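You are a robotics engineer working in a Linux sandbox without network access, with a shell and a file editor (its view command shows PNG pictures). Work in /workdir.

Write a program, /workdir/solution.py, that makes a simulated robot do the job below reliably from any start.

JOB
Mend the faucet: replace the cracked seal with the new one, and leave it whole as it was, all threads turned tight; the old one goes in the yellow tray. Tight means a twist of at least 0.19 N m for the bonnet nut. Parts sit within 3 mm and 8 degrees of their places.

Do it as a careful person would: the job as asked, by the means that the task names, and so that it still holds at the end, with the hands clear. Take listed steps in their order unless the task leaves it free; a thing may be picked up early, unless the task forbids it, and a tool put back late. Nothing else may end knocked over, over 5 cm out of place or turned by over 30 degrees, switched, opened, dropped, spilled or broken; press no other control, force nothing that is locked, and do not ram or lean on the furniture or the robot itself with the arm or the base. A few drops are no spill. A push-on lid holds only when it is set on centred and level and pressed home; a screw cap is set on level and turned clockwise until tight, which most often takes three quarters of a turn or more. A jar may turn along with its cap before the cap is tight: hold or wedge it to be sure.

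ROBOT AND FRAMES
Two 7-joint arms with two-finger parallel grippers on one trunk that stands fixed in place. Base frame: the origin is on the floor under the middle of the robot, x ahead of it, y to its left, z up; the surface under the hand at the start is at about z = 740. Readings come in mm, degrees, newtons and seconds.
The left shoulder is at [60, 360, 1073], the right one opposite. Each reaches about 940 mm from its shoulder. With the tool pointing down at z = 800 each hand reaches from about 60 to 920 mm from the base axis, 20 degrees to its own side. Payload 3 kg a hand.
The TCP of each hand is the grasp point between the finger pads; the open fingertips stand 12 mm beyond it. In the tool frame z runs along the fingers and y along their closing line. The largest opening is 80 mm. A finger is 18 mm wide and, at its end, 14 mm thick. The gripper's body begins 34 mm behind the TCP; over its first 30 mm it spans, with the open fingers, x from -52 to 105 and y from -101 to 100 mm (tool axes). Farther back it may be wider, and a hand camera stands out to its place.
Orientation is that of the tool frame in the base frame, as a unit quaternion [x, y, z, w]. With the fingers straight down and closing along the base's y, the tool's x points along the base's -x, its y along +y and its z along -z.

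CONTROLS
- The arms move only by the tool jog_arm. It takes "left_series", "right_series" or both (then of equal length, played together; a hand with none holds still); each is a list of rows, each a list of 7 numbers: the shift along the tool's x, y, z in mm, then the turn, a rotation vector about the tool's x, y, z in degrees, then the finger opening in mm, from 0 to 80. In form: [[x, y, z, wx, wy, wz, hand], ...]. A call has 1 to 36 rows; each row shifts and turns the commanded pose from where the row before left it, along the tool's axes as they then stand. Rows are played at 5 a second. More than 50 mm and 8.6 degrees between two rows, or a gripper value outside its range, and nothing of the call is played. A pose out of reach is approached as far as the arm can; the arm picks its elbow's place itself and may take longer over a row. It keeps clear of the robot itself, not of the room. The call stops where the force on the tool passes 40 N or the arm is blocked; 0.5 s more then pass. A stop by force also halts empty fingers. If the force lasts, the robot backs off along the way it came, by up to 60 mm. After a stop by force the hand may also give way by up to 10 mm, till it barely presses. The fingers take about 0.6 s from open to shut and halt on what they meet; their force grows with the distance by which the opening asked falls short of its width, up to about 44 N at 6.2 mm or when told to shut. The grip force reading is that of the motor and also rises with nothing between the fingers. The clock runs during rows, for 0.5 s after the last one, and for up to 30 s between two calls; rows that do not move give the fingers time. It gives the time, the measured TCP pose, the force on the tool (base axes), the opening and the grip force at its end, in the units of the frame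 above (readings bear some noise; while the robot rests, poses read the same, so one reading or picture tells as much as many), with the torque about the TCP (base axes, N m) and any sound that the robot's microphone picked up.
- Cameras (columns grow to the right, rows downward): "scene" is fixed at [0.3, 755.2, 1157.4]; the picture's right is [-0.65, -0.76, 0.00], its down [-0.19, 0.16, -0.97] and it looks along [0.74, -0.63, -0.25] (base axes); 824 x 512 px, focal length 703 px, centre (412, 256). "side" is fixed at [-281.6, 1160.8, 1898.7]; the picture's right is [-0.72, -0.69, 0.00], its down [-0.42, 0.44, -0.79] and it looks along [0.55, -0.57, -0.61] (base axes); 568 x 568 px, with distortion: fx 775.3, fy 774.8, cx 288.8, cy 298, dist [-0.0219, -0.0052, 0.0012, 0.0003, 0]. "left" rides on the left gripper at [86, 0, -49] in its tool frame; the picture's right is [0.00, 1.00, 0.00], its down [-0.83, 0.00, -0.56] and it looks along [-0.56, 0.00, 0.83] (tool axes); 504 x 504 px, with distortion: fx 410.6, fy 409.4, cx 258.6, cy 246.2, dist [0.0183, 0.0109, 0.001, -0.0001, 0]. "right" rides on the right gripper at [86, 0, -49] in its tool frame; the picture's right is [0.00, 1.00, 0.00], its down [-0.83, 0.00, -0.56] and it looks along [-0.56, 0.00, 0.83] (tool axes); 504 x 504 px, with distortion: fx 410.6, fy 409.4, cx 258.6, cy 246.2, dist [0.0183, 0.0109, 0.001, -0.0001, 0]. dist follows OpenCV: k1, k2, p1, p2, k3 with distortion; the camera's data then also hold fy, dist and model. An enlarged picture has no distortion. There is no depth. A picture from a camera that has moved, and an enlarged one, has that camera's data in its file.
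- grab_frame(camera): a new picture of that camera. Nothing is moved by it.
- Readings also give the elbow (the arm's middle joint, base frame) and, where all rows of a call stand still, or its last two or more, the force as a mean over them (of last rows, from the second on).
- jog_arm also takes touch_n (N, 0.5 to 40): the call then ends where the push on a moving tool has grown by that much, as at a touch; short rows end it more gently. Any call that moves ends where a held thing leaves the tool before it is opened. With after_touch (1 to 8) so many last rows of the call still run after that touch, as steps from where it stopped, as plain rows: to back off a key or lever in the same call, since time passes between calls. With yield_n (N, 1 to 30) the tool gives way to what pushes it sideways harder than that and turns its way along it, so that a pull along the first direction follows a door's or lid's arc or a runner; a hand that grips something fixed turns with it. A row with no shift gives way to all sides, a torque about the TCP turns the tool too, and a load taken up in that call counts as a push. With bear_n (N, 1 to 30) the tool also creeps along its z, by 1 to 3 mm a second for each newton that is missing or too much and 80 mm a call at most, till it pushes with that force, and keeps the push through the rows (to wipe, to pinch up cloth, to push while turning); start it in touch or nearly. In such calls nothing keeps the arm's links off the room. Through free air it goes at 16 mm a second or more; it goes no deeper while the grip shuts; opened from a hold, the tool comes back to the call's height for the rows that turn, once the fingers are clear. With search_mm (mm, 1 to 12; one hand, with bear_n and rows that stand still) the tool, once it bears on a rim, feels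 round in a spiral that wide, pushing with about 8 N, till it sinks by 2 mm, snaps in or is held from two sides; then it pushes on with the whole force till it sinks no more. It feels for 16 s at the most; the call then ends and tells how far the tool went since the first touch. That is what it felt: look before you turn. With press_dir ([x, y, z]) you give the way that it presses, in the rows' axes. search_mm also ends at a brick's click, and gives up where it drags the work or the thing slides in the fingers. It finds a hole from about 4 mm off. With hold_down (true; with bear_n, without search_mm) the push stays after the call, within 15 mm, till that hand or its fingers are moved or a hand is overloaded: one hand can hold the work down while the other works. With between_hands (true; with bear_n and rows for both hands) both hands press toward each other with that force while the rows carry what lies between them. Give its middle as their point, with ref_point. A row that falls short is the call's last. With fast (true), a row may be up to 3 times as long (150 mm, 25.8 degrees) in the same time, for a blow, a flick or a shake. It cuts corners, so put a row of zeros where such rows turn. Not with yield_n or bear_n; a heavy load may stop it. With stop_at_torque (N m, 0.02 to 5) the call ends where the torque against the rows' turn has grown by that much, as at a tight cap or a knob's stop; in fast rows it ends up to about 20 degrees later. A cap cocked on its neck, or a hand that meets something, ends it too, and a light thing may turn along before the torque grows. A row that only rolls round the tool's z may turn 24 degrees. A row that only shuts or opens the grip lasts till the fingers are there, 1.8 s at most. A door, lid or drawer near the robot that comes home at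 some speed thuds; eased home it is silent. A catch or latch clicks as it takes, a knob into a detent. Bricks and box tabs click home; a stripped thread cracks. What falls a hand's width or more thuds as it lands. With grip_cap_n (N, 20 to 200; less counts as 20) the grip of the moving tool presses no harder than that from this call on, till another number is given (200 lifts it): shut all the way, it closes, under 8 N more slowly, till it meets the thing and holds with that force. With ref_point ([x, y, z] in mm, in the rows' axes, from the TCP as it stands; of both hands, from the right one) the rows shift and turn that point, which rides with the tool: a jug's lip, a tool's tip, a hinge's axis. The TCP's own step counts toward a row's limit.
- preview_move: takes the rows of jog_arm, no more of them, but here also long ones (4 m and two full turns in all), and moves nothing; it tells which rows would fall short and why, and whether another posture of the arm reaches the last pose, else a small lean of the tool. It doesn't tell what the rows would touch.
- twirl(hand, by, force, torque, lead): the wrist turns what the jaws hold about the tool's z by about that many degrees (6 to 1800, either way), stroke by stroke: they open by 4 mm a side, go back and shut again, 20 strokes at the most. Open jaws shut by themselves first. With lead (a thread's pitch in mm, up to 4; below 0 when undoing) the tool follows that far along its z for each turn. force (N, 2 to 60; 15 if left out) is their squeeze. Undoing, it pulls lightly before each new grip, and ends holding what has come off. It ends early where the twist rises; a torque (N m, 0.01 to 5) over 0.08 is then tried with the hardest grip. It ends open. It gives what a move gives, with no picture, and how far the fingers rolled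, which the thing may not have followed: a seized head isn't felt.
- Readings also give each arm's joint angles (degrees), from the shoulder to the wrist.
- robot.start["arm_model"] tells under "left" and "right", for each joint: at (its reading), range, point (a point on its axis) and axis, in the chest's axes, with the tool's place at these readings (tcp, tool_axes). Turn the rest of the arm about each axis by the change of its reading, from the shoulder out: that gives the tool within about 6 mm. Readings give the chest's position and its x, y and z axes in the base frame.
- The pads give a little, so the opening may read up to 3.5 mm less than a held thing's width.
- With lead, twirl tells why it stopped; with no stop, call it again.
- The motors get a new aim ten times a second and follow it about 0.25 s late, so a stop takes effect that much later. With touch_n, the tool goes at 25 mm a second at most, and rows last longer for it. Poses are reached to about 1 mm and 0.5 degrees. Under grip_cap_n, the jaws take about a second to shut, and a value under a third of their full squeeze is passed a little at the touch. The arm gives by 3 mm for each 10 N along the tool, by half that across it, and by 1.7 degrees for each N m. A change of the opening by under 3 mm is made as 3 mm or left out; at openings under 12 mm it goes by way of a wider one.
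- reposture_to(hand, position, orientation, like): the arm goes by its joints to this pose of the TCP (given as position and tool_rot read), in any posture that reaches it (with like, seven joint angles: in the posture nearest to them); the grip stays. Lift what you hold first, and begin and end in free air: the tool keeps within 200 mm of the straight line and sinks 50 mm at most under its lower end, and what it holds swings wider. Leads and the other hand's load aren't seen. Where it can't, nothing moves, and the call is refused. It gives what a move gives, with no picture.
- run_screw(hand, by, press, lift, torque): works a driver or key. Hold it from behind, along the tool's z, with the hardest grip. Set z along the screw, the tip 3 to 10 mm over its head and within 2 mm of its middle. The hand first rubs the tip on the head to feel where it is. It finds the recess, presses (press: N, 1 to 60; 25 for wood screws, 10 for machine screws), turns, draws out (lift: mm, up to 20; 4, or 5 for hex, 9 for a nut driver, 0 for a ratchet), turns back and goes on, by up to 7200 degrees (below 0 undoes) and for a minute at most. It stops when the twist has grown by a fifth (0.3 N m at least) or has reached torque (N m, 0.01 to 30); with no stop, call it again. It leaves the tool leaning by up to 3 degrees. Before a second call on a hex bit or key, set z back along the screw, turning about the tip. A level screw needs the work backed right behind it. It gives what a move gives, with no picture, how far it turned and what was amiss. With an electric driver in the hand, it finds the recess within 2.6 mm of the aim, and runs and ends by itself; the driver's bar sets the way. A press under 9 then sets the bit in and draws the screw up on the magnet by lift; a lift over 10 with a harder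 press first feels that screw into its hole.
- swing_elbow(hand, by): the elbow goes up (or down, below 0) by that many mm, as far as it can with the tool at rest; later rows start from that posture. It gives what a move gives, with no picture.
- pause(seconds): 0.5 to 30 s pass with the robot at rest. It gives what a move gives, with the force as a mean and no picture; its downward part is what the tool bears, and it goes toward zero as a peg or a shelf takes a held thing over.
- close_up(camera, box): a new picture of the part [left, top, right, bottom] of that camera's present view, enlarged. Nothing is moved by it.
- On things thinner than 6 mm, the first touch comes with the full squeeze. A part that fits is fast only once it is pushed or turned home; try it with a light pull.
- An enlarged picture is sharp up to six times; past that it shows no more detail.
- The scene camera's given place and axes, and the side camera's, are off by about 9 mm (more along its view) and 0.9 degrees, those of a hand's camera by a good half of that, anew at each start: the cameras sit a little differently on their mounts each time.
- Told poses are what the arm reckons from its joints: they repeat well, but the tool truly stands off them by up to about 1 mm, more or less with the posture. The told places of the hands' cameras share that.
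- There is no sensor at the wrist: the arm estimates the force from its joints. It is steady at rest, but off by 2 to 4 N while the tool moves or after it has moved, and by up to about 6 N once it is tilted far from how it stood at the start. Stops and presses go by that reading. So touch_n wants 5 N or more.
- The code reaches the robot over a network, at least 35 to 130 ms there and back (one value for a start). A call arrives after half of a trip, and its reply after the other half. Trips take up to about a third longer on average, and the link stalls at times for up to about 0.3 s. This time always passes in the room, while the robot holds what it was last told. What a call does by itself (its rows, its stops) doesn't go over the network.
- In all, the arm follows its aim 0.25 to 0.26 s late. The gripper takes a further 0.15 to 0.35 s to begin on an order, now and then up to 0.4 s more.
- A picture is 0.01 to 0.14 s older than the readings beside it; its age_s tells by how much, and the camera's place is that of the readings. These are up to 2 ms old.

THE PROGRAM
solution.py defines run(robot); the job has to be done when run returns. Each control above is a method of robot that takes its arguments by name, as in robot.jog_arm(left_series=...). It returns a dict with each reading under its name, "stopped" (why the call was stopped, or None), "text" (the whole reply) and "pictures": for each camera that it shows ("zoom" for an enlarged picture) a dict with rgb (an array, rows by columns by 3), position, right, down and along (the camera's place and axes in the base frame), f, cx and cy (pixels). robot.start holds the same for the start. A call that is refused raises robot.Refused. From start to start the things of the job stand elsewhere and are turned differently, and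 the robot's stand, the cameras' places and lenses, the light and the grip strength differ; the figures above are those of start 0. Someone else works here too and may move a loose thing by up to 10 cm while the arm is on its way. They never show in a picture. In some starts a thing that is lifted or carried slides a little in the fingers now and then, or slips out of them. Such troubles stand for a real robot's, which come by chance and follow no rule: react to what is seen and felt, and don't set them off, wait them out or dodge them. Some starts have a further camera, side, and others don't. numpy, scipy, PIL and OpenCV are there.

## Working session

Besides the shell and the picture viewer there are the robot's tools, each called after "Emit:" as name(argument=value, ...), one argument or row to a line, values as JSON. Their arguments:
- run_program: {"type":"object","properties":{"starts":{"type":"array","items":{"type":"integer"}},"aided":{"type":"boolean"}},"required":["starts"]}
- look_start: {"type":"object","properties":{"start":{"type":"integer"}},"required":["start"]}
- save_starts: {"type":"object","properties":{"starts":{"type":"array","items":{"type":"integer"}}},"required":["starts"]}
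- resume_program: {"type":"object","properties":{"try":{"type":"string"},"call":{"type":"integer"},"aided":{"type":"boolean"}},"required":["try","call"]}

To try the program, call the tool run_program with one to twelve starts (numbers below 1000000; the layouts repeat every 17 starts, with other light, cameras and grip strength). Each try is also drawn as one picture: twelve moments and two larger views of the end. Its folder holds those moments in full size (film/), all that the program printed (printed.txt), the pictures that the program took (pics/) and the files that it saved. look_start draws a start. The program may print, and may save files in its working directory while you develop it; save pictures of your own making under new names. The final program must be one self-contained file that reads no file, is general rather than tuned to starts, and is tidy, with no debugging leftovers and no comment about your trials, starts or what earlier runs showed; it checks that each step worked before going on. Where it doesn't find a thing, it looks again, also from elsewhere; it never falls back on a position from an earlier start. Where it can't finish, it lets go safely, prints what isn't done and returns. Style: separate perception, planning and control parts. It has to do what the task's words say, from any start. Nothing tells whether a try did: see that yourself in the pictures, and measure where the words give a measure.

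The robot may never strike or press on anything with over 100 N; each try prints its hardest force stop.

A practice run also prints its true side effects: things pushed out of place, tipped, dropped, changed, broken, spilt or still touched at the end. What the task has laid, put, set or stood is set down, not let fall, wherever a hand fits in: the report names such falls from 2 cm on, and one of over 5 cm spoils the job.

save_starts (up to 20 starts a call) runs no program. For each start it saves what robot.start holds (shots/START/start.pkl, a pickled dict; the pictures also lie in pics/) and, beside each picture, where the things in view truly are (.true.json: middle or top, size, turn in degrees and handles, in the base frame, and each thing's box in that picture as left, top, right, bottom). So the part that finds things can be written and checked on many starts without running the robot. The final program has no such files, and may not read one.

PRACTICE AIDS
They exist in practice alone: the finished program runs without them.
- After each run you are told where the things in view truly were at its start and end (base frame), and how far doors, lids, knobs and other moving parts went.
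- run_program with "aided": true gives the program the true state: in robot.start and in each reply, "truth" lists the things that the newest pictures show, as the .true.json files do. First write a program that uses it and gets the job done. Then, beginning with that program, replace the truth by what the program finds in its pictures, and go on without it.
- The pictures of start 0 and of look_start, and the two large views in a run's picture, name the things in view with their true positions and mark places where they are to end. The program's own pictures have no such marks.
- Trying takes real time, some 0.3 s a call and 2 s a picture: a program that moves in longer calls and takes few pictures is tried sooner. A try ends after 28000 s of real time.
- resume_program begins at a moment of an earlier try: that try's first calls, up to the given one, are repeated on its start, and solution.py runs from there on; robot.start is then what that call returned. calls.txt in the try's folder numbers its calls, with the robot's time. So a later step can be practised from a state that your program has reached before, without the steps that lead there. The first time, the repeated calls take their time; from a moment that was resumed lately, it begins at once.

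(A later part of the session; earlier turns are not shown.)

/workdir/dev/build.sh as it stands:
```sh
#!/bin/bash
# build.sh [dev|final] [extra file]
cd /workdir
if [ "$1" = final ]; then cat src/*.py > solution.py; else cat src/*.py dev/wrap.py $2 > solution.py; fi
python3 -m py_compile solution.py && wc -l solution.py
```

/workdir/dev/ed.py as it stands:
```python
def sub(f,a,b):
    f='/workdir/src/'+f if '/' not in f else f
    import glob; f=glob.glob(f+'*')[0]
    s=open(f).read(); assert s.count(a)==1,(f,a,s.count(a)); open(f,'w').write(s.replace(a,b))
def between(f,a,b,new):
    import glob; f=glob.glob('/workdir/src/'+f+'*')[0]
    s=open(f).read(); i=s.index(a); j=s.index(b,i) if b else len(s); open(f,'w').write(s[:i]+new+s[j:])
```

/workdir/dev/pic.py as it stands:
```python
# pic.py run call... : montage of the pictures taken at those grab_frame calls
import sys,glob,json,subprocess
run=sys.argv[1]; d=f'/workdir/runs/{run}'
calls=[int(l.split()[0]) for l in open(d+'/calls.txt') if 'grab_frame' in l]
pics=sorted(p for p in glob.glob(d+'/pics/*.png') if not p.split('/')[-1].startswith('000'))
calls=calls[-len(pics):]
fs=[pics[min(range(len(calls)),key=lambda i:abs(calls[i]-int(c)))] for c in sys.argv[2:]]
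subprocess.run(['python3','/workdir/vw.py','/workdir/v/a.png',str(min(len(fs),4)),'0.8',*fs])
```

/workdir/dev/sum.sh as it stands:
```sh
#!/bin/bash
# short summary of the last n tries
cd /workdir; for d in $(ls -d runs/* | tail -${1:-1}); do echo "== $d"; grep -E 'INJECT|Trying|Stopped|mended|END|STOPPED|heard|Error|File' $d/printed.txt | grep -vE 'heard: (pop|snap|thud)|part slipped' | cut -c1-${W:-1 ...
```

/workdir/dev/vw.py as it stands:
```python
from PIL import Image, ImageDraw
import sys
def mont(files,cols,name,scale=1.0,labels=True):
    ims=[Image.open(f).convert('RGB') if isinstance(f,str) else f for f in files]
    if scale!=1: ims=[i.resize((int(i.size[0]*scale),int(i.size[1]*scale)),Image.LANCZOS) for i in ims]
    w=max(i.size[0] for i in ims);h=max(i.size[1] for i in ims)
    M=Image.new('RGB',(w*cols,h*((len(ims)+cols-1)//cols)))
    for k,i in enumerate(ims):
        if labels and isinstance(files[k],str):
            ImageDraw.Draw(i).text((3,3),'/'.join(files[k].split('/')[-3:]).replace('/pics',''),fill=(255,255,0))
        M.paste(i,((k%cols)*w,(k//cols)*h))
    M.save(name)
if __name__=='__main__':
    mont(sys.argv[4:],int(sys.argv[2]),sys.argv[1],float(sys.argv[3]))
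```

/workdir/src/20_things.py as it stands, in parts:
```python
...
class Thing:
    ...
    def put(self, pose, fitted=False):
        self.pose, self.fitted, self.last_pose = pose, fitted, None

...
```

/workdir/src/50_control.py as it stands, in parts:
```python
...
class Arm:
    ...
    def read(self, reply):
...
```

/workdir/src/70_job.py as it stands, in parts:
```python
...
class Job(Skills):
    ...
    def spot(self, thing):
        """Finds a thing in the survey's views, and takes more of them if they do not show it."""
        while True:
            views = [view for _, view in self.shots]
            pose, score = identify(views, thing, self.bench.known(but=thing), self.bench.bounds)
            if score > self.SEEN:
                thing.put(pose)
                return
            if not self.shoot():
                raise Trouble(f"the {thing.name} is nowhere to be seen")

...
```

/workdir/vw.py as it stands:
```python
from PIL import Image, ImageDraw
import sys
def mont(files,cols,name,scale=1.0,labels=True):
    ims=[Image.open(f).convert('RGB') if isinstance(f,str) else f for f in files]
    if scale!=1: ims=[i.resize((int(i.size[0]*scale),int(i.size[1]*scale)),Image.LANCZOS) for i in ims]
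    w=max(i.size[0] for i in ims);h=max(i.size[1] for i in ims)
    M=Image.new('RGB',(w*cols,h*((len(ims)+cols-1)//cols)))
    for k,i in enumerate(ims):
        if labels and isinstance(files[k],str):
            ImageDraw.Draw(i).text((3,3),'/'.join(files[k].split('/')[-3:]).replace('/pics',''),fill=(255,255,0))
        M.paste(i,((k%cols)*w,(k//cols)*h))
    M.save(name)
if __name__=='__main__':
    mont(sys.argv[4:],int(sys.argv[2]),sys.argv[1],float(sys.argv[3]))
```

```bash
cd /workdir; cut -c1-150 runs/073_start2/printed.txt | head -70
```

```text
STEP put_on handle c0 t721 cpu1
  2 id handle s0.59 (554.0 156.9 767.1) h58 t173.4 E(-1.2 -0.5 1.5) 4s
  6 id handle s0.37 (555.9 156.1 765.4) h62 t173.3 E(0.4 -1.0 0.4) 9s
  8 trk handle s0.50 (553.5 157.3 763.5) h60 t172.8 E(-2.0 0.6 -0.8)
  10 trk handle s0.50 (553.5 157.8 763.4) h61 t173.2 E(-2.5 1.2 -1.3)
  12 feel l (10.5 -5.8 32.9)>(0.5 -0.6 2.1) h-29 l20 w60.8
  14 feel l (0.9 -0.2 -12.9)>(-0.2 0.5 -0.1) h-29 l20 w40.0
  15 held handle s0.64 (553.2 158.3 777.5) h62 t173.8 E(-2.6 0.9 -0.6) mv(0.4 -0.5 0.3)
  18 held handle s0.66 (515.0 180.9 787.7) h-25 t103.9 E(0.4 -0.8 -5.6) mv(-0.7 0.0 -1.6)
  20 feel l (-0.1 0.2 15.3)>(0.0 0.5 1.8) h241 l57 w39.8 touch
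  24 trk handle s0.43 (518.7 183.7 758.0) h-28 t89.3 E(0.8 -1.1 -1.3)
  27 trk handle s0.41 (517.9 184.3 756.5) h-28 t89.4 E(0.1 -0.6 -1.9)
  29 trk handle s0.45 (518.2 184.2 755.7) h-28 t90.4 E(0.4 -0.6 -2.6)
  31 feel l (-9.5 -17.9 28.9)>(0.4 -0.1 0.0) h62 l35 w60.8
  33 feel l (0.3 -0.2 -15.9)>(-0.2 -0.4 0.0) h62 l35 w39.5
  34 held handle s0.90 (518.9 184.2 775.7) h-30 t89.9 E(0.1 -1.1 0.3) mv(1.3 0.4 4.0)
  36 held handle s0.83 (515.2 179.2 783.1) h-36 t30.3 E(-0.1 0.2 0.3) mv(-0.2 0.8 0.5)
  38 feel l (-0.1 -0.5 15.0)>(-0.2 0.5 3.9) h62 l25 w39.5 touch
  42 trk handle s0.15 (518.3 176.0 739.1) h-29 t0.3 E(19.9 16.8 0.3)
Trying again: the handle is not where it should be
  44 id handle s0.69 (518.4 175.3 739.9) h-71 t0.0 E(0.2 -0.8 0.9) 4s
  48 id handle s0.60 (518.0 175.5 739.3) h-71 t0.0 E(-0.0 -0.6 0.2) 8s
  50 trk handle s0.45 (517.9 175.5 739.0) h-71 t0.0 E(-0.1 -0.6 -0.0)
  52 trk handle s0.41 (517.9 175.6 738.9) h-71 t0.0 E(-0.1 -0.5 -0.1)
  54 feel l (-0.5 0.1 34.9)>(-0.6 -0.5 0.1) h109 l0 w60.6
  56 feel l (-0.6 -0.4 -15.9)>(-0.6 -0.3 0.2) h109 l0 w39.5
  57 held handle s0.78 (517.5 175.4 755.6) h-70 t0.7 E(-0.3 -0.4 1.0) mv(-0.4 -0.4 0.6)
  59 held handle s0.80 (554.8 182.9 765.5) h-115 t0.4 E(-0.4 -0.8 0.5) mv(-0.2 0.1 -0.4)
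  61 feel l (-0.2 -0.3 14.8)>(0.5 0.1 4.5) h64 l1 w39.5 touch
  65 trk handle s0.66 (554.7 182.9 739.1) h-115 t0.1 E(-0.6 -0.7 0.1)
  67 trk handle s0.48 (555.6 182.8 739.1) h-115 t0.1 E(0.4 -1.0 0.1)
  69 trk handle s0.47 (556.1 182.6 739.0) h-115 t0.2 E(0.9 -1.1 0.1)
  71 feel l (0.2 -1.0 35.2)>(0.2 0.2 0.1) h245 l0 w60.6
  73 feel l (-0.3 -0.3 -16.3)>(-0.0 -0.2 -0.3) h245 l0 w39.5
  74 held handle s0.83 (556.2 182.2 755.2) h-116 t0.3 E(0.6 -1.4 0.0) mv(0.3 -0.0 0.5)
  76 held handle s0.83 (721.0 117.9 948.4) h90 t0.1 E(-0.1 -1.0 -0.6) mv(0.5 -0.0 0.4)
  79 feel l (0.3 -0.1 23.6)>(0.4 0.1 4.4) h91 l0 w39.5 touch
  84 stk handle s0.81 (719.9 118.4 920.0) h92 t3.8 E(-0.4 -1.4 -0.4) off(0.4 0.4 -0.3)
STEP discard cracked seal c84 t888 cpu41
  86 trk tray s0.52 (756.8 -103.6 739.7) h9 t0.3 E(1.8 -1.6 -0.3)
  86 trk cracked seal s0.64 (730.3 -107.4 744.4) h5 t0.1 E(-0.7 -2.4 1.0)
The faucet is mended.
END calls 88 t898 cpu42 elbow-325.2
                                                                                                                                                      
```

```bash
cd /workdir; dev/build.sh dev
```

```text
1872 solution.py
```

Emit:
run_program(
  starts=[119,120,121,122,123,124,125,126,127,128,129,130],
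  aided=true,
)

```text
start 119: the program ran to its end; ended at 777 s after 283 calls; force stops 0; side effects: none; picture: runs/074_start119/film.png
truly, at the start (base frame, mm): new seal middle [674.0, -53.0, 744.0], turned -175.0 degrees; faucet handle middle [670.0, 107.0, 936.0], turned -90.0 degrees; trim sleeve middle [670.0, 70.0, 879.0], turned -90.0 degrees; scrap top [900.0, -78.0, 744.0], turned -87.0 degrees; faucet leaflet middle [786.0, 413.0, 873.0], turned -84.0 degrees
truly, at the end (base frame, mm): new seal middle [670.0, 70.0, 860.0], turned -90.0 degrees; faucet handle middle [670.0, 107.0, 936.0], turned -89.0 degrees; trim sleeve middle [670.0, 70.0, 879.0], turned -89.0 degrees; cracked seal middle [890.0, -80.0, 748.0], turned 179.0 degrees; scrap top [897.0, -77.0, 744.0], turned -87.0 degrees

start 120: the program ran to its end; ended at 957 s after 290 calls; force stops 0; side effects: none; picture: runs/074_start120/film.png
truly, at the start (base frame, mm): new seal middle [757.0, 20.0, 745.0], turned 62.0 degrees; faucet handle middle [670.0, 57.0, 936.0], turned -90.0 degrees; trim sleeve middle [670.0, 20.0, 879.0], turned -90.0 degrees; scrap top [599.0, -276.0, 744.0], turned 130.0 degrees; yellow tray middle [599.0, -276.0, 752.0], turned 130.0 degrees
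truly, at the end (base frame, mm): new seal middle [670.0, 20.0, 860.0], turned 90.0 degrees; faucet handle middle [669.0, 57.0, 936.0], turned -88.0 degrees; trim sleeve middle [670.0, 20.0, 879.0], turned -89.0 degrees; cracked seal middle [583.0, -255.0, 748.0], turned 149.0 degrees; scrap top [599.0, -276.0, 744.0], turned 130.0 degrees

start 121: the program ran to its end; ended at 814 s after 217 calls; force stops 0; side effects: none; picture: runs/074_start121/film.png
truly, at the start (base frame, mm): new seal middle [646.0, -20.0, 744.0], turned 36.0 degrees; faucet handle middle [720.0, 157.0, 936.0], turned -90.0 degrees; trim sleeve middle [720.0, 120.0, 879.0], turned -90.0 degrees; scrap top [757.0, -102.0, 744.0], turned -171.0 degrees
truly, at the end (base frame, mm): new seal middle [720.0, 120.0, 860.0], turned 90.0 degrees; faucet cartridge middle [720.0, 120.0, 899.0], turned -92.0 degrees; pressure ring middle [720.0, 120.0, 900.0], turned -93.0 degrees; faucet handle middle [540.0, 155.0, 757.0], turned -91.0 degrees; bonnet nut middle [732.0, 221.0, 764.0], turned 87.0 degrees; trim sleeve middle [421.0, 245.0, 780.0], turned -90.0 degrees; cracked seal middle [732.0, -106.0, 748.0], turned -175.0 degrees; scrap top [756.0, -102.0, 744.0], turned -171.0 degrees

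start 122: the program ran to its end; ended at 659 s after 230 calls; force stops 1, the hardest at 40 N; side effects: none; picture: runs/074_start122/film.png
truly, at the start (base frame, mm): new seal middle [623.0, -60.0, 744.0], turned -166.0 degrees; faucet handle middle [670.0, 107.0, 936.0], turned -90.0 degrees; trim sleeve middle [670.0, 70.0, 879.0], turned -90.0 degrees; scrap top [808.0, -87.0, 744.0], turned -152.0 degrees
truly, at the end (base frame, mm): new seal middle [670.0, 70.0, 860.0], turned -90.0 degrees; faucet handle middle [670.0, 107.0, 936.0], turned -90.0 degrees; trim sleeve middle [670.0, 70.0, 879.0], turned -91.0 degrees; cracked seal middle [790.0, -100.0, 748.0], turned -172.0 degrees; scrap top [808.0, -87.0, 744.0], turned -152.0 degrees

start 123: the program ran to its end; ended at 1216 s after 399 calls; force stops 0; side effects: none; picture: runs/074_start123/film.png
truly, at the start (base frame, mm): new seal middle [553.0, 72.0, 744.0], turned 117.0 degrees; faucet handle middle [670.0, 57.0, 936.0], turned -90.0 degrees; trim sleeve middle [670.0, 20.0, 879.0], turned -90.0 degrees; scrap top [704.0, -174.0, 744.0], turned -71.0 degrees; faucet leaflet middle [756.0, 363.0, 873.0], turned -92.0 degrees; yellow tray middle [704.0, -174.0, 752.0], turned -71.0 degrees
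truly, at the end (base frame, mm): new seal middle [670.0, 20.0, 860.0], turned 90.0 degrees; faucet handle middle [670.0, 57.0, 936.0], turned -90.0 degrees; trim sleeve middle [670.0, 20.0, 879.0], turned -89.0 degrees; cracked seal middle [699.0, -148.0, 748.0], turned 142.0 degrees; scrap top [704.0, -174.0, 744.0], turned -71.0 degrees

start 124: the program ran to its end; ended at 779 s after 305 calls; force stops 0; side effects: none; picture: runs/074_start124/film.png
truly, at the start (base frame, mm): new seal middle [526.0, 83.0, 744.0], turned -178.0 degrees; faucet handle middle [670.0, 107.0, 936.0], turned -90.0 degrees; trim sleeve middle [670.0, 70.0, 879.0], turned -90.0 degrees; scrap top [811.0, -125.0, 744.0], turned 96.0 degrees
truly, at the end (base frame, mm): new seal middle [670.0, 70.0, 860.0], turned 90.0 degrees; faucet handle middle [670.0, 107.0, 936.0], turned -90.0 degrees; trim sleeve middle [670.0, 70.0, 879.0], turned -90.0 degrees; cracked seal middle [808.0, -125.0, 748.0], turned -162.0 degrees; scrap top [811.0, -125.0, 744.0], turned 96.0 degrees

start 125: the program ran to its end; ended at 851 s after 280 calls; force stops 1, the hardest at 40 N; side effects: none; picture: runs/074_start125/film.png
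truly, at the start (base frame, mm): new seal middle [566.0, -104.0, 744.0], turned 167.0 degrees; faucet handle middle [720.0, 157.0, 936.0], turned -90.0 degrees; trim sleeve middle [720.0, 120.0, 879.0], turned -90.0 degrees; scrap top [845.0, -73.0, 744.0], turned -63.0 degrees
truly, at the end (base frame, mm): new seal middle [720.0, 120.0, 860.0], turned 90.0 degrees; faucet handle middle [720.0, 157.0, 936.0], turned -89.0 degrees; trim sleeve middle [720.0, 120.0, 879.0], turned -89.0 degrees; cracked seal middle [833.0, -79.0, 748.0], turned 1.0 degrees; scrap top [844.0, -73.0, 744.0], turned -63.0 degrees

start 126: the program ran to its end; ended at 339 s after 76 calls; force stops 0; side effects: none; picture: runs/074_start126/film.png
truly, at the start (base frame, mm): new seal middle [711.0, -217.0, 744.0], turned 99.0 degrees; faucet handle middle [670.0, 7.0, 936.0], turned -90.0 degrees; trim sleeve middle [670.0, -30.0, 879.0], turned -90.0 degrees; scrap top [912.0, -172.0, 744.0], turned -102.0 degrees
truly, at the end (base frame, mm): new seal middle [711.0, -217.0, 744.0], turned 99.0 degrees; faucet handle middle [670.0, 7.0, 936.0], turned -90.0 degrees; trim sleeve middle [670.0, -30.0, 879.0], turned -90.0 degrees; scrap top [912.0, -172.0, 744.0], turned -102.0 degrees

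start 127: the program ran to its end; ended at 706 s after 246 calls; force stops 0; side effects: none; picture: runs/074_start127/film.png
truly, at the start (base frame, mm): new seal middle [690.0, -61.0, 744.0], turned -75.0 degrees; faucet handle middle [720.0, 107.0, 936.0], turned -90.0 degrees; trim sleeve middle [720.0, 70.0, 879.0], turned -90.0 degrees; scrap top [810.0, -141.0, 744.0], turned -76.0 degrees
truly, at the end (base frame, mm): new seal middle [720.0, 69.0, 860.0], turned -90.0 degrees; faucet handle middle [720.0, 107.0, 936.0], turned -90.0 degrees; trim sleeve middle [720.0, 70.0, 879.0], turned -90.0 degrees; cracked seal middle [807.0, -142.0, 748.0], turned -163.0 degrees; scrap top [810.0, -141.0, 744.0], turned -76.0 degrees

start 128: the program ran to its end; ended at 759 s after 287 calls; force stops 0; side effects: none; picture: runs/074_start128/film.png
truly, at the start (base frame, mm): new seal middle [645.0, -254.0, 744.0], turned 26.0 degrees; faucet handle middle [670.0, 57.0, 936.0], turned -90.0 degrees; trim sleeve middle [670.0, 20.0, 879.0], turned -90.0 degrees; scrap top [866.0, -87.0, 744.0], turned 8.0 degrees; faucet leaflet middle [807.0, 397.0, 873.0], turned -99.0 degrees
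truly, at the end (base frame, mm): new seal middle [671.0, 20.0, 860.0], turned 90.0 degrees; faucet handle middle [669.0, 57.0, 936.0], turned -89.0 degrees; trim sleeve middle [670.0, 20.0, 879.0], turned -89.0 degrees; cracked seal middle [837.0, -91.0, 748.0], turned 179.0 degrees; scrap top [864.0, -87.0, 744.0], turned 8.0 degrees

start 129: the program ran to its end; ended at 646 s after 237 calls; force stops 0; side effects: none; picture: runs/074_start129/film.png
truly, at the start (base frame, mm): new seal middle [640.0, -92.0, 744.0], turned 176.0 degrees; faucet handle middle [670.0, 107.0, 936.0], turned -90.0 degrees; trim sleeve middle [670.0, 70.0, 879.0], turned -90.0 degrees; scrap top [789.0, -105.0, 744.0], turned -100.0 degrees; faucet leaflet middle [799.0, 479.0, 873.0], turned -92.0 degrees
truly, at the end (base frame, mm): new seal middle [670.0, 70.0, 860.0], turned 90.0 degrees; faucet handle middle [670.0, 107.0, 936.0], turned -90.0 degrees; trim sleeve middle [670.0, 70.0, 879.0], turned -85.0 degrees; cracked seal middle [779.0, -102.0, 748.0], turned 167.0 degrees; scrap top [789.0, -105.0, 744.0], turned -100.0 degrees

start 130: the program ran to its end; ended at 691 s after 227 calls; force stops 0; side effects: none; picture: runs/074_start130/film.png
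truly, at the start (base frame, mm): new seal middle [501.0, -31.0, 744.0], turned 57.0 degrees; faucet handle middle [720.0, 157.0, 936.0], turned -90.0 degrees; trim sleeve middle [720.0, 120.0, 879.0], turned -90.0 degrees; scrap top [837.0, -91.0, 744.0], turned -16.0 degrees
truly, at the end (base frame, mm): new seal middle [720.0, 120.0, 860.0], turned 89.0 degrees; faucet handle middle [720.0, 157.0, 936.0], turned -90.0 degrees; trim sleeve middle [720.0, 120.0, 879.0], turned -91.0 degrees; cracked seal middle [818.0, -84.0, 748.0], turned 169.0 degrees; scrap top [837.0, -91.0, 744.0], turned -16.0 degrees
```

```bash
cd /workdir; H=14 W=130 dev/sum.sh 12
```

```text
== runs/074_start119
      1 The faucet is mended.
      1 END calls 283 t777 cpu74 elbow-365.0
== runs/074_start120
      1 Trying again: the new seal offers no steady grasp
      1 The faucet is mended.
      1 END calls 290 t957 cpu163 elbow-381.8
== runs/074_start121
      1    STOPPED 74 stopped in row 11 (left hand): the held thing left the tool; the comma
      9 Trying again: neither hand can get at the nut
      1 Stopped: neither hand can get at the nut. Not done: put on the nut, put on the sleeve, put on the handle, see that the cracked sea
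      1 END calls 217 t814 cpu717 elbow-360.1
== runs/074_start122
      1    STOPPED 204 stopped in row 12 (left hand): the force on the tool passed its limit at 40 N (the readings are from after the stop
      1 The faucet is mended.
      1 END calls 230 t659 cpu65 elbow-359.1
== runs/074_start123
      1    STOPPED 74 stopped in row 13 (left hand): the held thing left the tool; the comma
      3 Trying again: the new seal is not in the fingers as it should be
      1 Trying again: the new seal is not where it should be
      1 Trying again: the nut offers no steady grasp
      1 Trying again: the nut is not where it should be
      1 Trying again: the fingers touched something on their way to the nut
      1 Trying again: the nut offers no steady grasp
      1 The faucet is mended.
      1 END calls 399 t1216 cpu323 elbow-359.1
== runs/074_start124
      1 Trying again: the nut is not where it should be
      1    STOPPED 134 stopped in row 18 (right hand): the held thing left the tool; the comm
      1 Trying again: the cracked seal is not where it should be
      1 The faucet is mended.
      1 END calls 305 t779 cpu100 elbow-378.0
== runs/074_start125
      1 Trying again: the cracked seal is not where it should be
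      1 Trying again: the nut does not sit right
      1 The faucet is mended.
      1 END calls 280 t851 cpu83 elbow-360.2
== runs/074_start126
      9 Trying again: the leaflet is nowhere to be seen
      1 Stopped: the leaflet is nowhere to be seen. Not done: look over the table, calibrate the left camera, calibrate the right camera, 
      1 END calls 76 t339 cpu307 elbow-403.9
== runs/074_start127
      1 The faucet is mended.
      1 END calls 246 t706 cpu68 elbow-372.1
== runs/074_start128
      1 The faucet is mended.
      1 END calls 287 t759 cpu72 elbow-367.0
== runs/074_start129
      1    STOPPED 52 stopped in row 10 (left hand): the held thing left the tool; the comma
      1 The faucet is mended.
      1 END calls 237 t646 cpu64 elbow-359.1
== runs/074_start130
      1 The faucet is mended.
      1 END calls 227 t691 cpu63 elbow-362.9
```

```bash
cd /workdir; head -24 runs/074_start126/printed.txt | cut -c1-150; python3 dev/pic.py 074_start126 2 5 7 9
```

```text
STEP survey  c0 t0 cpu1
  10 id faucet s0.29 (667.1 -35.6 745.8) h89 t0.6 3s
  10 id leaflet s0.22 (893.0 253.2 740.4) h9 t0.1
  12 id leaflet s0.22 (891.8 249.6 741.0) h8 t0.7 E(6.4 -7.7 0.5)
  14 id leaflet s0.17 (890.1 250.0 741.0) h8 t1.0 4s
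  18 id leaflet s0.16 (888.7 255.0 741.1) h7 t1.3 4s
  22 id leaflet s0.16 (888.7 255.0 741.1) h7 t1.3 5s
  24 id leaflet s0.16 (889.2 256.3 741.4) h8 t1.0 5s
  26 id leaflet s0.16 (889.7 254.3 741.4) h7 t1.6 6s
  28 id leaflet s0.16 (889.7 254.3 741.4) h7 t1.6 6s
  30 id leaflet s0.16 (889.7 254.3 741.4) h7 t1.6 5s
  32 id leaflet s0.22 (891.4 256.3 740.5) h10 t0.7 6s
  34 id leaflet s0.20 (889.6 257.3 742.1) h10 t1.2 E(4.8 -4.3 1.6) 7s
  38 id leaflet s0.15 (887.6 253.8 743.8) h9 t0.5 7s
  40 id leaflet s0.16 (886.1 255.0 742.2) h9 t1.3 8s
  44 id leaflet s0.15 (886.5 257.4 742.7) h8 t1.4 8s
  46 id leaflet s0.15 (886.5 257.4 742.7) h8 t1.4 8s
  48 id leaflet s0.14 (886.4 256.9 742.9) h8 t1.4 9s
  52 id leaflet s0.14 (886.4 256.9 742.9) h8 t1.4 9s
  56 id leaflet s0.16 (884.4 254.0 743.3) h9 t0.9 E(-0.7 -6.9 2.8) 10s
  58 id leaflet s0.20 (883.5 256.1 742.6) h9 t1.0 E(0.6 -3.5 2.1) 10s
  60 id leaflet s0.19 (884.8 256.8 741.1) h9 t1.0 E(1.7 -3.5 0.6) 10s
  64 id leaflet s0.19 (884.8 256.8 741.1) h9 t1.0 11s
  68 id leaflet s0.19 (884.8 256.8 741.1) h9 t1.0 11s
```

View /workdir/v/a.png

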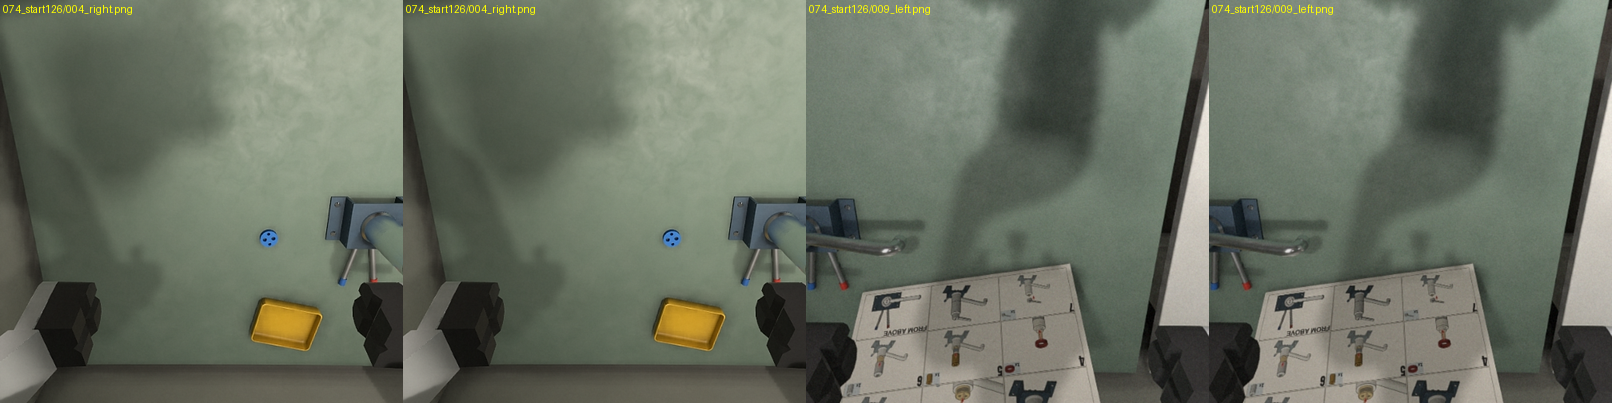

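```bash
cd /workdir; cat > dev/scores.py <<'EOF'
import glob,re,sys,collections,numpy as np
D=collections.defaultdict(list)
for d in sorted(glob.glob('/workdir/runs/*')):
    if int(d.split('/')[-1][:3])<int(sys.argv[1]): continue
    try: L=open(d+'/printed.txt').read().split('\n')
    except: continue
    step='';seen=set()
    for l in L:
        if l.startswith('STEP'): step=' '.join(l.split()[1:-3])
        m=re.match(r'\s+\d+ (id|trk|stk|held|cal) (.*?) s(-?[\d.]+)',l)
        if m:
            k=m.group(1); name=m.group(2) if k!='cal' else ''
            key=(step if k in('id','cal') and step.split()[0] in('survey','spot','calibrate') else '',k,name)
            if k=='id' and not key[0]: continue
            if k=='id' and key in seen: continue
            seen.add(key); D[key].append((float(m.group(3)),d.split('/')[-1]))
for k in sorted(D):
    v=sorted(D[k]); print(' '.join(k).ljust(34),len(v),'med %.2f p10 %.2f'%(v[len(v)//2][0],v[len(v)//10][0]),' '.join(f"{s:.2f}@{r[:3]}_{r[9:]}" for s,r in v[:5]))
EOF
python3 dev/scores.py 58
```

```text
 held cartridge                    228 med 0.76 p10 0.72 0.67@061_14 0.68@060_4 0.68@067_110 0.69@067_110 0.69@067_111
 held cracked seal                 191 med 0.79 p10 0.69 0.51@061_4 0.57@061_4 0.59@074_128 0.60@059_2 0.60@059_4
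 held handle                       230 med 0.81 p10 0.74 0.45@071_12 0.54@071_12 0.54@071_12 0.60@072_12 0.64@073_2
 held new seal                     199 med 0.81 p10 0.54 0.00@074_123 0.00@074_123 0.00@074_123 0.35@059_2 0.37@059_13
 held nut                          284 med 0.78 p10 0.63 0.42@069_117 0.43@069_117 0.44@067_106 0.44@069_117 0.46@069_117
 held ring                         2 med 0.73 p10 0.71 0.71@060_4 0.73@060_4
 held sleeve                       231 med 0.73 p10 0.63 0.35@060_3 0.36@060_3 0.38@060_3 0.38@060_3 0.39@060_3
 stk cartridge                     138 med 0.77 p10 0.00 0.00@060_4 0.00@060_4 0.00@061_13 0.00@061_13 0.00@061_9
 stk cracked seal                  69 med 0.84 p10 0.00 0.00@060_4 0.00@061_14 0.00@061_4 0.00@061_4 0.00@061_4
 stk handle                        118 med 0.81 p10 0.76 0.00@058_10 0.00@058_10 0.00@059_2 0.00@071_12 0.00@071_12
 stk new seal                      68 med 0.89 p10 0.40 0.00@060_16 0.00@061_3 0.33@059_13 0.37@059_13 0.38@059_13
 stk nut                           136 med 0.81 p10 0.75 0.00@061_9 0.41@074_124 0.47@067_113 0.51@069_115 0.57@067_110
 stk ring                          50 med 0.85 p10 0.80 0.00@060_4 0.66@061_8 0.69@074_130 0.75@058_14 0.80@059_2
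 stk sleeve                        123 med 0.80 p10 0.71 0.00@061_15 0.00@061_15 0.00@061_15 0.00@061_15 0.00@061_15
 trk cartridge                     181 med 0.55 p10 0.39 0.17@060_4 0.19@060_4 0.21@060_4 0.22@060_4 0.22@060_4
 trk cracked seal                  296 med 0.73 p10 0.51 -0.11@074_125 -0.03@074_124 0.07@061_4 0.11@061_13 0.21@061_4
 trk handle                        191 med 0.56 p10 0.41 -0.01@060_16 -0.00@067_109 -0.00@071_12 0.04@072_12 0.13@072_12
 trk new seal                      281 med 0.78 p10 0.35 -0.12@066_18 -0.10@066_18 -0.03@067_111 -0.02@074_123 0.00@066_18
 trk nut                           259 med 0.73 p10 0.64 -0.05@069_117 0.01@066_1018 0.10@074_123 0.22@074_123 0.24@074_123
 trk ring                          2 med 0.53 p10 0.52 0.52@060_4 0.53@060_4
 trk sleeve                        210 med 0.59 p10 0.46 -0.02@067_103 0.20@060_3 0.30@069_117 0.32@069_117 0.36@069_117
 trk tray                          150 med 0.54 p10 0.44 0.27@059_12 0.27@060_12 0.34@060_12 0.35@069_115 0.37@060_2
calibrate left cal                 58 med 0.63 p10 0.59 0.57@061_14 0.57@066_1035 0.57@067_103 0.58@058_14 0.59@067_106
calibrate right cal                60 med 0.61 p10 0.55 0.48@060_11 0.48@061_11 0.50@058_11 0.53@059_2 0.53@060_11
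spot leaflet id leaflet            58 med 0.36 p10 0.30 0.28@059_12 0.28@067_103 0.29@066_18 0.29@066_35 0.30@060_12
spot new seal id new seal          58 med 0.45 p10 0.38 0.32@060_12 0.32@067_110 0.34@059_12 0.36@061_8 0.36@066_1018
spot tray id tray                  58 med 0.60 p10 0.52 0.43@059_12 0.43@060_12 0.46@066_1035 0.48@067_110 0.50@067_114
survey id faucet                   59 med 0.39 p10 0.29 0.15@059_4 0.18@060_4 0.18@061_4 0.27@067_106 0.29@074_120
survey id leaflet                  59 med 0.34 p10 0.26 0.09@069_116 0.22@074_126 0.24@060_7 0.25@061_11 0.25@074_124
```

```bash
cd /workdir; head -9 runs/069_start116/printed.txt | cut -c1-150; head -8 runs/061_start4/printed.txt | cut -c1-150; for s in 116; do python3 dev/pic.py 069_start116 5 8 10 12; done
```

```text
STEP survey  c0 t0 cpu1
  10 id faucet s0.46 (677.6 117.3 734.5) h89 t0.7 3s
  10 id leaflet s0.09 (930.3 474.5 740.1) h-60 t0.5
  12 id leaflet s0.33 (820.2 521.6 739.6) h9 t0.2
STEP calibrate left c12 t17 cpu8
  22 cal n8 (-1.5 -0.3 -10.0) (0.5 0.3 -0.5) F(670.0 119.1 740.0) 90.0 s0.65
STEP calibrate right c22 t34 cpu16
  30 cal n4 (-1.6 1.2 -3.3) (0.1 0.4 -0.6) F(670.3 119.2 740.0) 90.0 s0.64
STEP spot leaflet c30 t59 cpu19
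STEP survey  c0 t0 cpu1
  10 id faucet s0.18 (674.2 11.6 745.0) h89 t0.9 3s
  12 id faucet s0.26 (671.5 11.2 746.9) h90 t0.8 4s
  12 id leaflet s0.37 (755.5 355.5 742.7) h-2 t0.9 E(0.2 -5.6 2.2)
STEP calibrate left c12 t16 cpu11
  22 cal n8 (2.6 -1.3 6.8) (0.3 0.3 0.8) F(669.7 19.3 740.0) 89.8 s0.60
STEP calibrate right c22 t37 cpu19
  30 cal n4 (4.4 0.8 2.9) (0.0 -0.0 0.4) F(670.0 19.2 740.0) 89.9 s0.62
```

View /workdir/v/a.png

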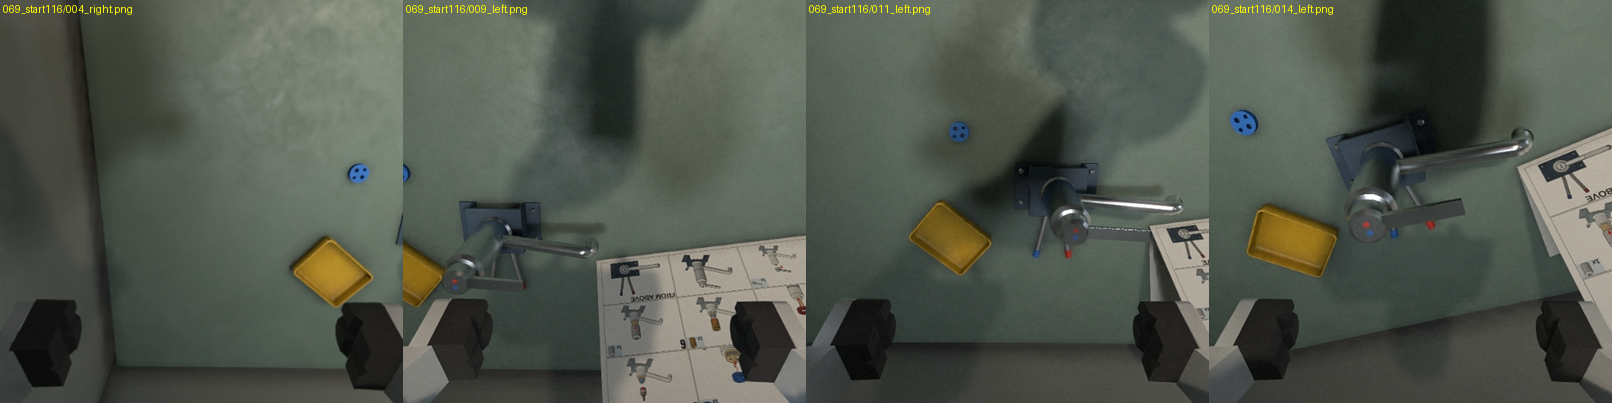

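```bash
cd /workdir/dev; python3 - <<'EOF'
from ed import *
sub('70_job','''        """Finds a thing in the survey's views, and takes more of them if they do not show it."""''','''        """Finds a thing in the survey's views, and takes more of them if they do not show it well.
        The more views there are, the less well one pose has to fit them all."""''')
sub('70_job','''            if score > self.SEEN:
                thing.put(pose)''','''            if score > self.SEEN * max(1.3 - len(views) / 10, 0.5):
                thing.put(pose)''')
EOF
cd ..; sed -n '/STEP take_off nut/,/STEP take_off cart/p' runs/074_start121/printed.txt | cut -c1-150; sed -n '/STEP put_on nut/,+8p' runs/074_start121/printed.txt | cut -c1-150; ls runs/074_start121/state*; echo; sed -n '/STEP take_off nut/,/STEP take_off cart/p;/STEP put_on new/,/STEP put_on cart/p;/STEP put_on nut/,/STEP put_on sl/p' runs/074_start123/printed.txt | cut -c1-130
```

```text
STEP take_off nut c62 t136 cpu42
  64 stk nut s0.76 (719.9 119.7 844.1) h75 t0.2 E(-0.2 -0.3 0.6) off(-0.2 -0.0 0.1)
  66 feel l (-0.4 0.1 34.9)>(-0.5 -0.4 0.0) h105 l0 w70.3
   67 twirl -1800 dz 3.8 None gap 70.3 74s
   69 twirl -936 dz 6.9 it has come off its thread and is still held gap 47.4 47s
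  71 feel l (0.0 0.1 -16.1)>(0.2 0.8 1.0) h281 l1 w47.4
  72 held nut s0.70 (720.1 120.0 872.3) h-74 t0.3 E(0.0 0.2 0.8) mv(0.1 -0.1 0.4)
   74 heard: thud
   STOPPED 74 stopped in row 11 (left hand): the held thing left the tool; the comma
Trying again: the part slipped out of the fingers
  80 id nut s0.53 (700.9 222.9 763.5) h-96 t90.7 E(1.3 0.4 -0.9) 3s
  84 id nut s0.37 (699.4 222.5 764.7) h-93 t90.2 E(-0.2 0.3 0.6) 7s
STEP take_off cartridge c84 t295 cpu54
STEP put_on nut c161 t412 cpu68
Trying again: neither hand can get at the nut
  163 id nut s0.42 (700.2 222.6 763.1) h-93 t90.0 E(0.7 -0.1 -0.9)
  167 id nut s0.40 (699.4 223.1 764.9) h-93 t90.1 E(-0.2 0.8 0.8) 7s
Trying again: neither hand can get at the nut
  169 id nut s0.43 (700.2 222.9 763.0) h-93 t90.0 E(0.7 0.4 -1.0) 3s
  173 id nut s0.38 (699.1 222.7 764.2) h-92 t89.9 E(-0.4 0.3 0.3) 7s
Trying again: neither hand can get at the nut
  175 id nut s0.41 (700.2 222.9 763.2) h-93 t90.1 E(0.6 0.3 -0.8) 3s
runs/074_start121/state_028.pkl
runs/074_start121/state_046.pkl
runs/074_start121/state_062.pkl
runs/074_start121/state_084.pkl
runs/074_start121/state_101.pkl
runs/074_start121/state_121.pkl
runs/074_start121/state_140.pkl
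runs/074_start121/state_159.pkl
runs/074_start121/state_161.pkl

STEP take_off nut c62 t133 cpu38
  64 stk nut s0.60 (670.1 20.2 844.0) h102 t0.4 E(0.3 0.2 0.5) off(-0.0 0.2 -0.0)
  66 feel l (0.4 0.0 34.5)>(0.3 0.1 0.7) h102 l0 w70.3
   67 twirl -1704 dz 3.9 None gap 71.3 64s
   69 twirl -768 dz 2.6 None gap 71.3 67s
  71 feel l (0.0 0.0 -16.0)>(-0.1 0.2 0.3) h225 l1 w47.0
  72 held nut s0.80 (670.8 19.8 866.7) h-130 t0.1 E(0.9 -0.2 0.2) mv(0.4 -0.5 0.1)
   74 heard: thud
   STOPPED 74 stopped in row 13 (left hand): the held thing left the tool; the comma
Trying again: the part slipped out of the fingers
  80 id nut s0.29 (567.4 106.9 764.0) h-143 t91.2 E(9.0 -7.3 -13.7) tilt167 3s
  84 id nut s0.65 (592.0 101.3 807.7) h4 t167.0 E(-0.0 0.2 -1.0) 7s
STEP take_off cartridge c84 t302 cpu51
STEP put_on new seal c119 t367 cpu57
  122 trk new seal s0.36 (553.7 72.2 740.4) h-63 t0.0 E(0.7 0.2 0.0)
  124 feel l (-9.0 -8.0 33.3)>(-0.6 0.3 0.2) h45 l20 w55.6
  126 feel l (-0.6 0.3 -15.9)>(-0.3 0.4 0.3) h45 l20 w32.9
  127 held new seal s0.00 (554.0 72.3 756.5) h-63 t0.0 E(1.0 0.3 0.1) mv(0.0 0.0 0.0)
  128 feel l (0.3 0.1 16.2)>(0.2 0.3 -0.1) h45 l20 w32.9
Trying again: the new seal is not in the fingers as it should be
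  133 id new seal s0.47 (554.5 71.6 740.0) h-62 t0.0 E(1.5 -0.4 0.6) 5s
  137 id new seal s0.62 (553.0 72.6 740.3) h-63 t0.1 E(-0.0 0.6 0.9) 9s
  139 trk new seal s0.36 (553.6 72.9 740.5) h-63 t0.1 E(0.6 0.9 1.1)
  142 feel l (-8.4 -9.0 33.0)>(0.3 -0.1 -0.4) h45 l20 w55.9
  144 feel l (0.2 -0.1 -16.4)>(0.5 0.0 -0.3) h45 l20 w33.0
  145 held new seal s0.00 (553.8 73.0 756.6) h-63 t0.1 E(0.8 1.0 0.2) mv(0.0 0.0 0.0)
  146 feel l (0.3 0.1 16.1)>(0.6 -0.2 -0.2) h45 l20 w33.0 touch
Trying again: the new seal is not in the fingers as it should be
  151 id new seal s0.50 (555.3 71.3 740.0) h-60 t0.0 E(1.3 -0.7 0.6) 4s
  155 id new seal s0.60 (554.0 71.8 740.0) h-63 t0.0 E(-0.0 -0.2 0.6) 8s
  157 trk new seal s0.35 (554.2 72.2 740.2) h-63 t0.0 E(0.2 0.2 0.8)
  160 feel l (-8.4 -7.6 32.7)>(-0.1 -0.3 -0.2) h45 l20 w56.0
  162 feel l (-0.1 -0.2 -16.5)>(-0.7 0.1 0.4) h45 l20 w33.0
  163 held new seal s0.00 (553.6 72.6 756.8) h-63 t0.0 E(0.6 0.6 0.4) mv(0.0 0.0 0.0)
  164 feel l (-0.6 0.3 16.9)>(-0.3 -0.2 -0.2) h45 l20 w33.0
Trying again: the new seal is not in the fingers as it should be
  169 id new seal s0.49 (554.0 71.4 740.0) h-61 t0.0 E(1.0 -0.6 0.6) 4s
  173 id new seal s0.62 (553.4 71.5 740.4) h-63 t0.0 E(0.4 -0.5 1.0) 9s
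  175 trk new seal s-0.02 (533.3 51.2 740.4) h-61 t0.0 E(32.3 -62.8 1.0)
Trying again: the new seal is not where it should be
  177 id new seal s0.45 (501.9 113.9 740.0) h-61 t0.0 E(0.9 -0.1 0.6) 5s
  181 id new seal s0.62 (501.7 114.1 740.3) h-60 t0.0 E(0.7 0.1 0.9) 11s
  183 trk new seal s0.74 (501.5 114.3 740.3) h-61 t0.1 E(0.5 0.3 0.9)
  185 trk new seal s0.74 (501.4 114.2 740.5) h-61 t0.1 E(0.3 0.2 1.1)
  187 feel l (-0.1 0.1 34.8)>(0.6 -0.0 -0.3) h135 l0 w56.0
  189 feel l (0.6 0.1 -16.3)>(-0.2 0.3 -0.9) h135 l0 w33.0
  190 held new seal s0.82 (501.0 115.0 755.7) h-60 t0.4 E(0.0 -0.0 0.3) mv(0.5 0.5 -0.1)
  192 held new seal s0.78 (419.7 364.4 765.0) h-60 t0.3 E(-0.3 0.4 0.6) mv(-0.1 -0.1 0.1)
  194 feel l (-0.4 0.1 15.6)>(-0.3 0.2 4.9) h135 l1 w33.0 touch
  198 trk new seal s0.76 (419.6 364.9 740.0) h-60 t0.1 E(-0.4 -0.1 0.6)
  200 trk new seal s0.76 (419.8 364.7 739.9) h-60 t0.2 E(-0.2 -0.3 0.5)
  202 trk new seal s0.76 (419.8 364.7 739.9) h-60 t0.3 E(-0.2 -0.3 0.5)
  204 feel l (-0.3 0.2 34.8)>(-0.3 -0.0 -0.1) h120 l0 w56.0
  206 feel l (-0.2 0.3 -16.0)>(0.3 0.3 0.3) h120 l0 w33.0
  207 held new seal s0.84 (420.1 364.9 756.2) h-60 t0.1 E(0.1 -0.1 -0.2) mv(-0.3 -0.2 -0.2)
  209 held new seal s0.81 (670.6 19.6 882.9) h-90 t0.4 E(0.6 0.6 0.5) mv(0.4 -0.0 0.6)
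  212 feel l (-0.4 0.2 24.2)>(-0.3 0.5 4.5) h90 l0 w33.7 touch
  217 stk new seal s0.92 (669.9 21.0 856.2) h-90 t0.3 E(-0.1 1.0 0.8) off(0.7 0.7 0.2)
STEP put_on cartridge c217 t581 cpu133
STEP put_on nut c238 t610 cpu137
  240 trk nut s0.24 (601.5 112.0 811.0) h-114 t167.4 E(3.8 0.1 0.3) tilt144
  242 trk nut s0.22 (598.9 111.2 814.0) h-114 t169.0 E(2.6 0.0 3.1) tilt144
  244 trk nut s0.34 (606.9 113.5 811.8) h-113 t157.5 E(2.6 -0.8 2.8) tilt144
  246 trk nut s0.66 (612.2 114.4 806.4) h-112 t144.9 E(0.5 -0.8 0.8)
Trying again: the nut offers no steady grasp
  250 trk nut s0.77 (612.2 114.8 805.1) h-111 t144.3 E(0.3 -0.5 -0.3)
  252 trk nut s0.77 (612.2 115.5 805.6) h-111 t144.3 E(0.3 0.2 0.2)
  254 feel r (-21.7 9.6 26.2)>(0.3 -0.5 -0.8) h335 l42 w79.9
  263 trk nut s0.10 (628.1 123.6 808.1) h-112 t150.4 E(-10.9 -2.1 16.8) tilt90
Trying again: the nut is not where it should be
  265 id nut s0.63 (600.8 98.2 763.3) h60 t89.4 E(1.1 0.8 0.6)
  269 id nut s0.72 (654.7 133.2 763.2) h53 t90.3 E(0.5 0.5 -0.0) 6s
  271 trk nut s0.72 (654.8 133.0 763.8) h-58 t90.3 E(0.5 0.3 0.6)
  273 trk nut s0.72 (654.9 132.8 763.5) h-57 t90.1 E(0.6 0.2 0.4)
  275 feel l (-0.0 0.3 35.7)>(1.0 -0.2 9.9) h180 l0 w79.9 touch
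Trying again: the fingers touched something on their way to the nut
  277 trk nut s0.66 (654.8 133.0 763.4) h-57 t90.2 E(0.5 0.3 0.2)
  279 trk nut s0.67 (654.6 132.9 763.9) h-57 t90.2 E(0.3 0.2 0.7)
  281 trk nut s0.72 (655.1 133.0 763.1) h-58 t90.3 E(0.8 0.3 -0.1)
  283 trk nut s0.66 (655.0 132.9 763.4) h-57 t90.2 E(0.7 0.2 0.3)
  285 feel l (-0.2 0.1 34.8)>(-0.2 0.5 0.1) h180 l0 w79.9
  286 feel l (-0.2 0.5 10.1)>(0.0 0.4 7.2) h180 l0 w79.9 touch
  298 trk nut s0.67 (641.3 135.5 763.1) h-54 t90.1 E(0.0 0.3 0.0)
Trying again: the nut offers no steady grasp
  300 trk nut s0.58 (641.4 135.3 762.8) h-53 t89.5 E(0.2 0.2 0.1)
  302 trk nut s0.60 (641.4 135.6 762.8) h-53 t89.5 E(0.1 0.4 0.1)
  304 feel r (-19.0 -3.0 30.1)>(0.5 0.6 0.1) h370 l33 w79.9
  314 trk nut s0.49 (645.8 152.2 763.7) h-63 t90.2 E(1.0 0.1 0.5)
  316 trk nut s0.43 (645.7 152.5 763.2) h-63 t90.2 E(1.0 0.4 0.1)
  318 feel l (-10.6 -5.4 32.9)>(0.7 0.3 -0.3) h208 l20 w70.0
  320 feel l (0.7 0.1 -16.1)>(0.4 0.2 -0.4) h208 l20 w46.3
  321 held nut s0.80 (645.5 152.4 780.0) h-63 t90.8 E(-0.1 -0.1 0.5) mv(-0.1 0.3 1.0)
  324 held nut s0.81 (512.7 334.8 765.0) h45 t2.6 E(2.2 0.8 0.5) mv(2.9 -0.4 0.2)
  326 held nut s0.81 (540.5 304.8 765.2) h41 t1.2 E(1.8 0.6 -0.3) mv(0.6 0.2 -0.2)
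  328 feel l (-0.3 -0.4 15.0)>(0.2 -0.3 6.3) h251 l72 w46.3 touch
  332 trk nut s0.70 (536.9 304.1 740.4) h40 t0.3 E(-0.1 -0.1 -0.1)
  334 trk nut s0.73 (536.8 304.7 740.0) h40 t0.1 E(-0.1 0.6 -0.5)
  336 trk nut s0.72 (536.8 304.2 740.1) h40 t0.1 E(-0.1 0.2 -0.4)
  338 feel l (0.1 0.5 35.2)>(-0.2 0.5 0.5) h100 l0 w70.4
  340 feel l (-0.2 0.6 -15.8)>(0.3 0.1 0.2) h100 l0 w46.2
  341 held nut s0.79 (537.2 303.6 756.2) h40 t0.2 E(0.2 0.7 -0.3) mv(-0.2 -0.2 0.4)
  343 held nut s0.86 (670.6 20.2 947.6) h30 t0.2 E(0.7 0.1 0.1) mv(0.1 0.1 -0.7)
  346 feel l (0.2 0.2 99.7)>(-0.4 0.2 9.6) h90 l0 w46.2 touch
   347 twirl 1800 dz -5.9 None gap 70.4 68s
   349 twirl 1800 dz -0.9 the twist at the wrist rose to the torque asked for gap 71.5 41s
  354 stk nut s0.84 (670.3 20.2 843.9) h-0 t0.1 E(0.3 0.2 0.4) off(-0.1 0.3 -0.1)
STEP put_on sleeve c354 t1137 cpu317
```

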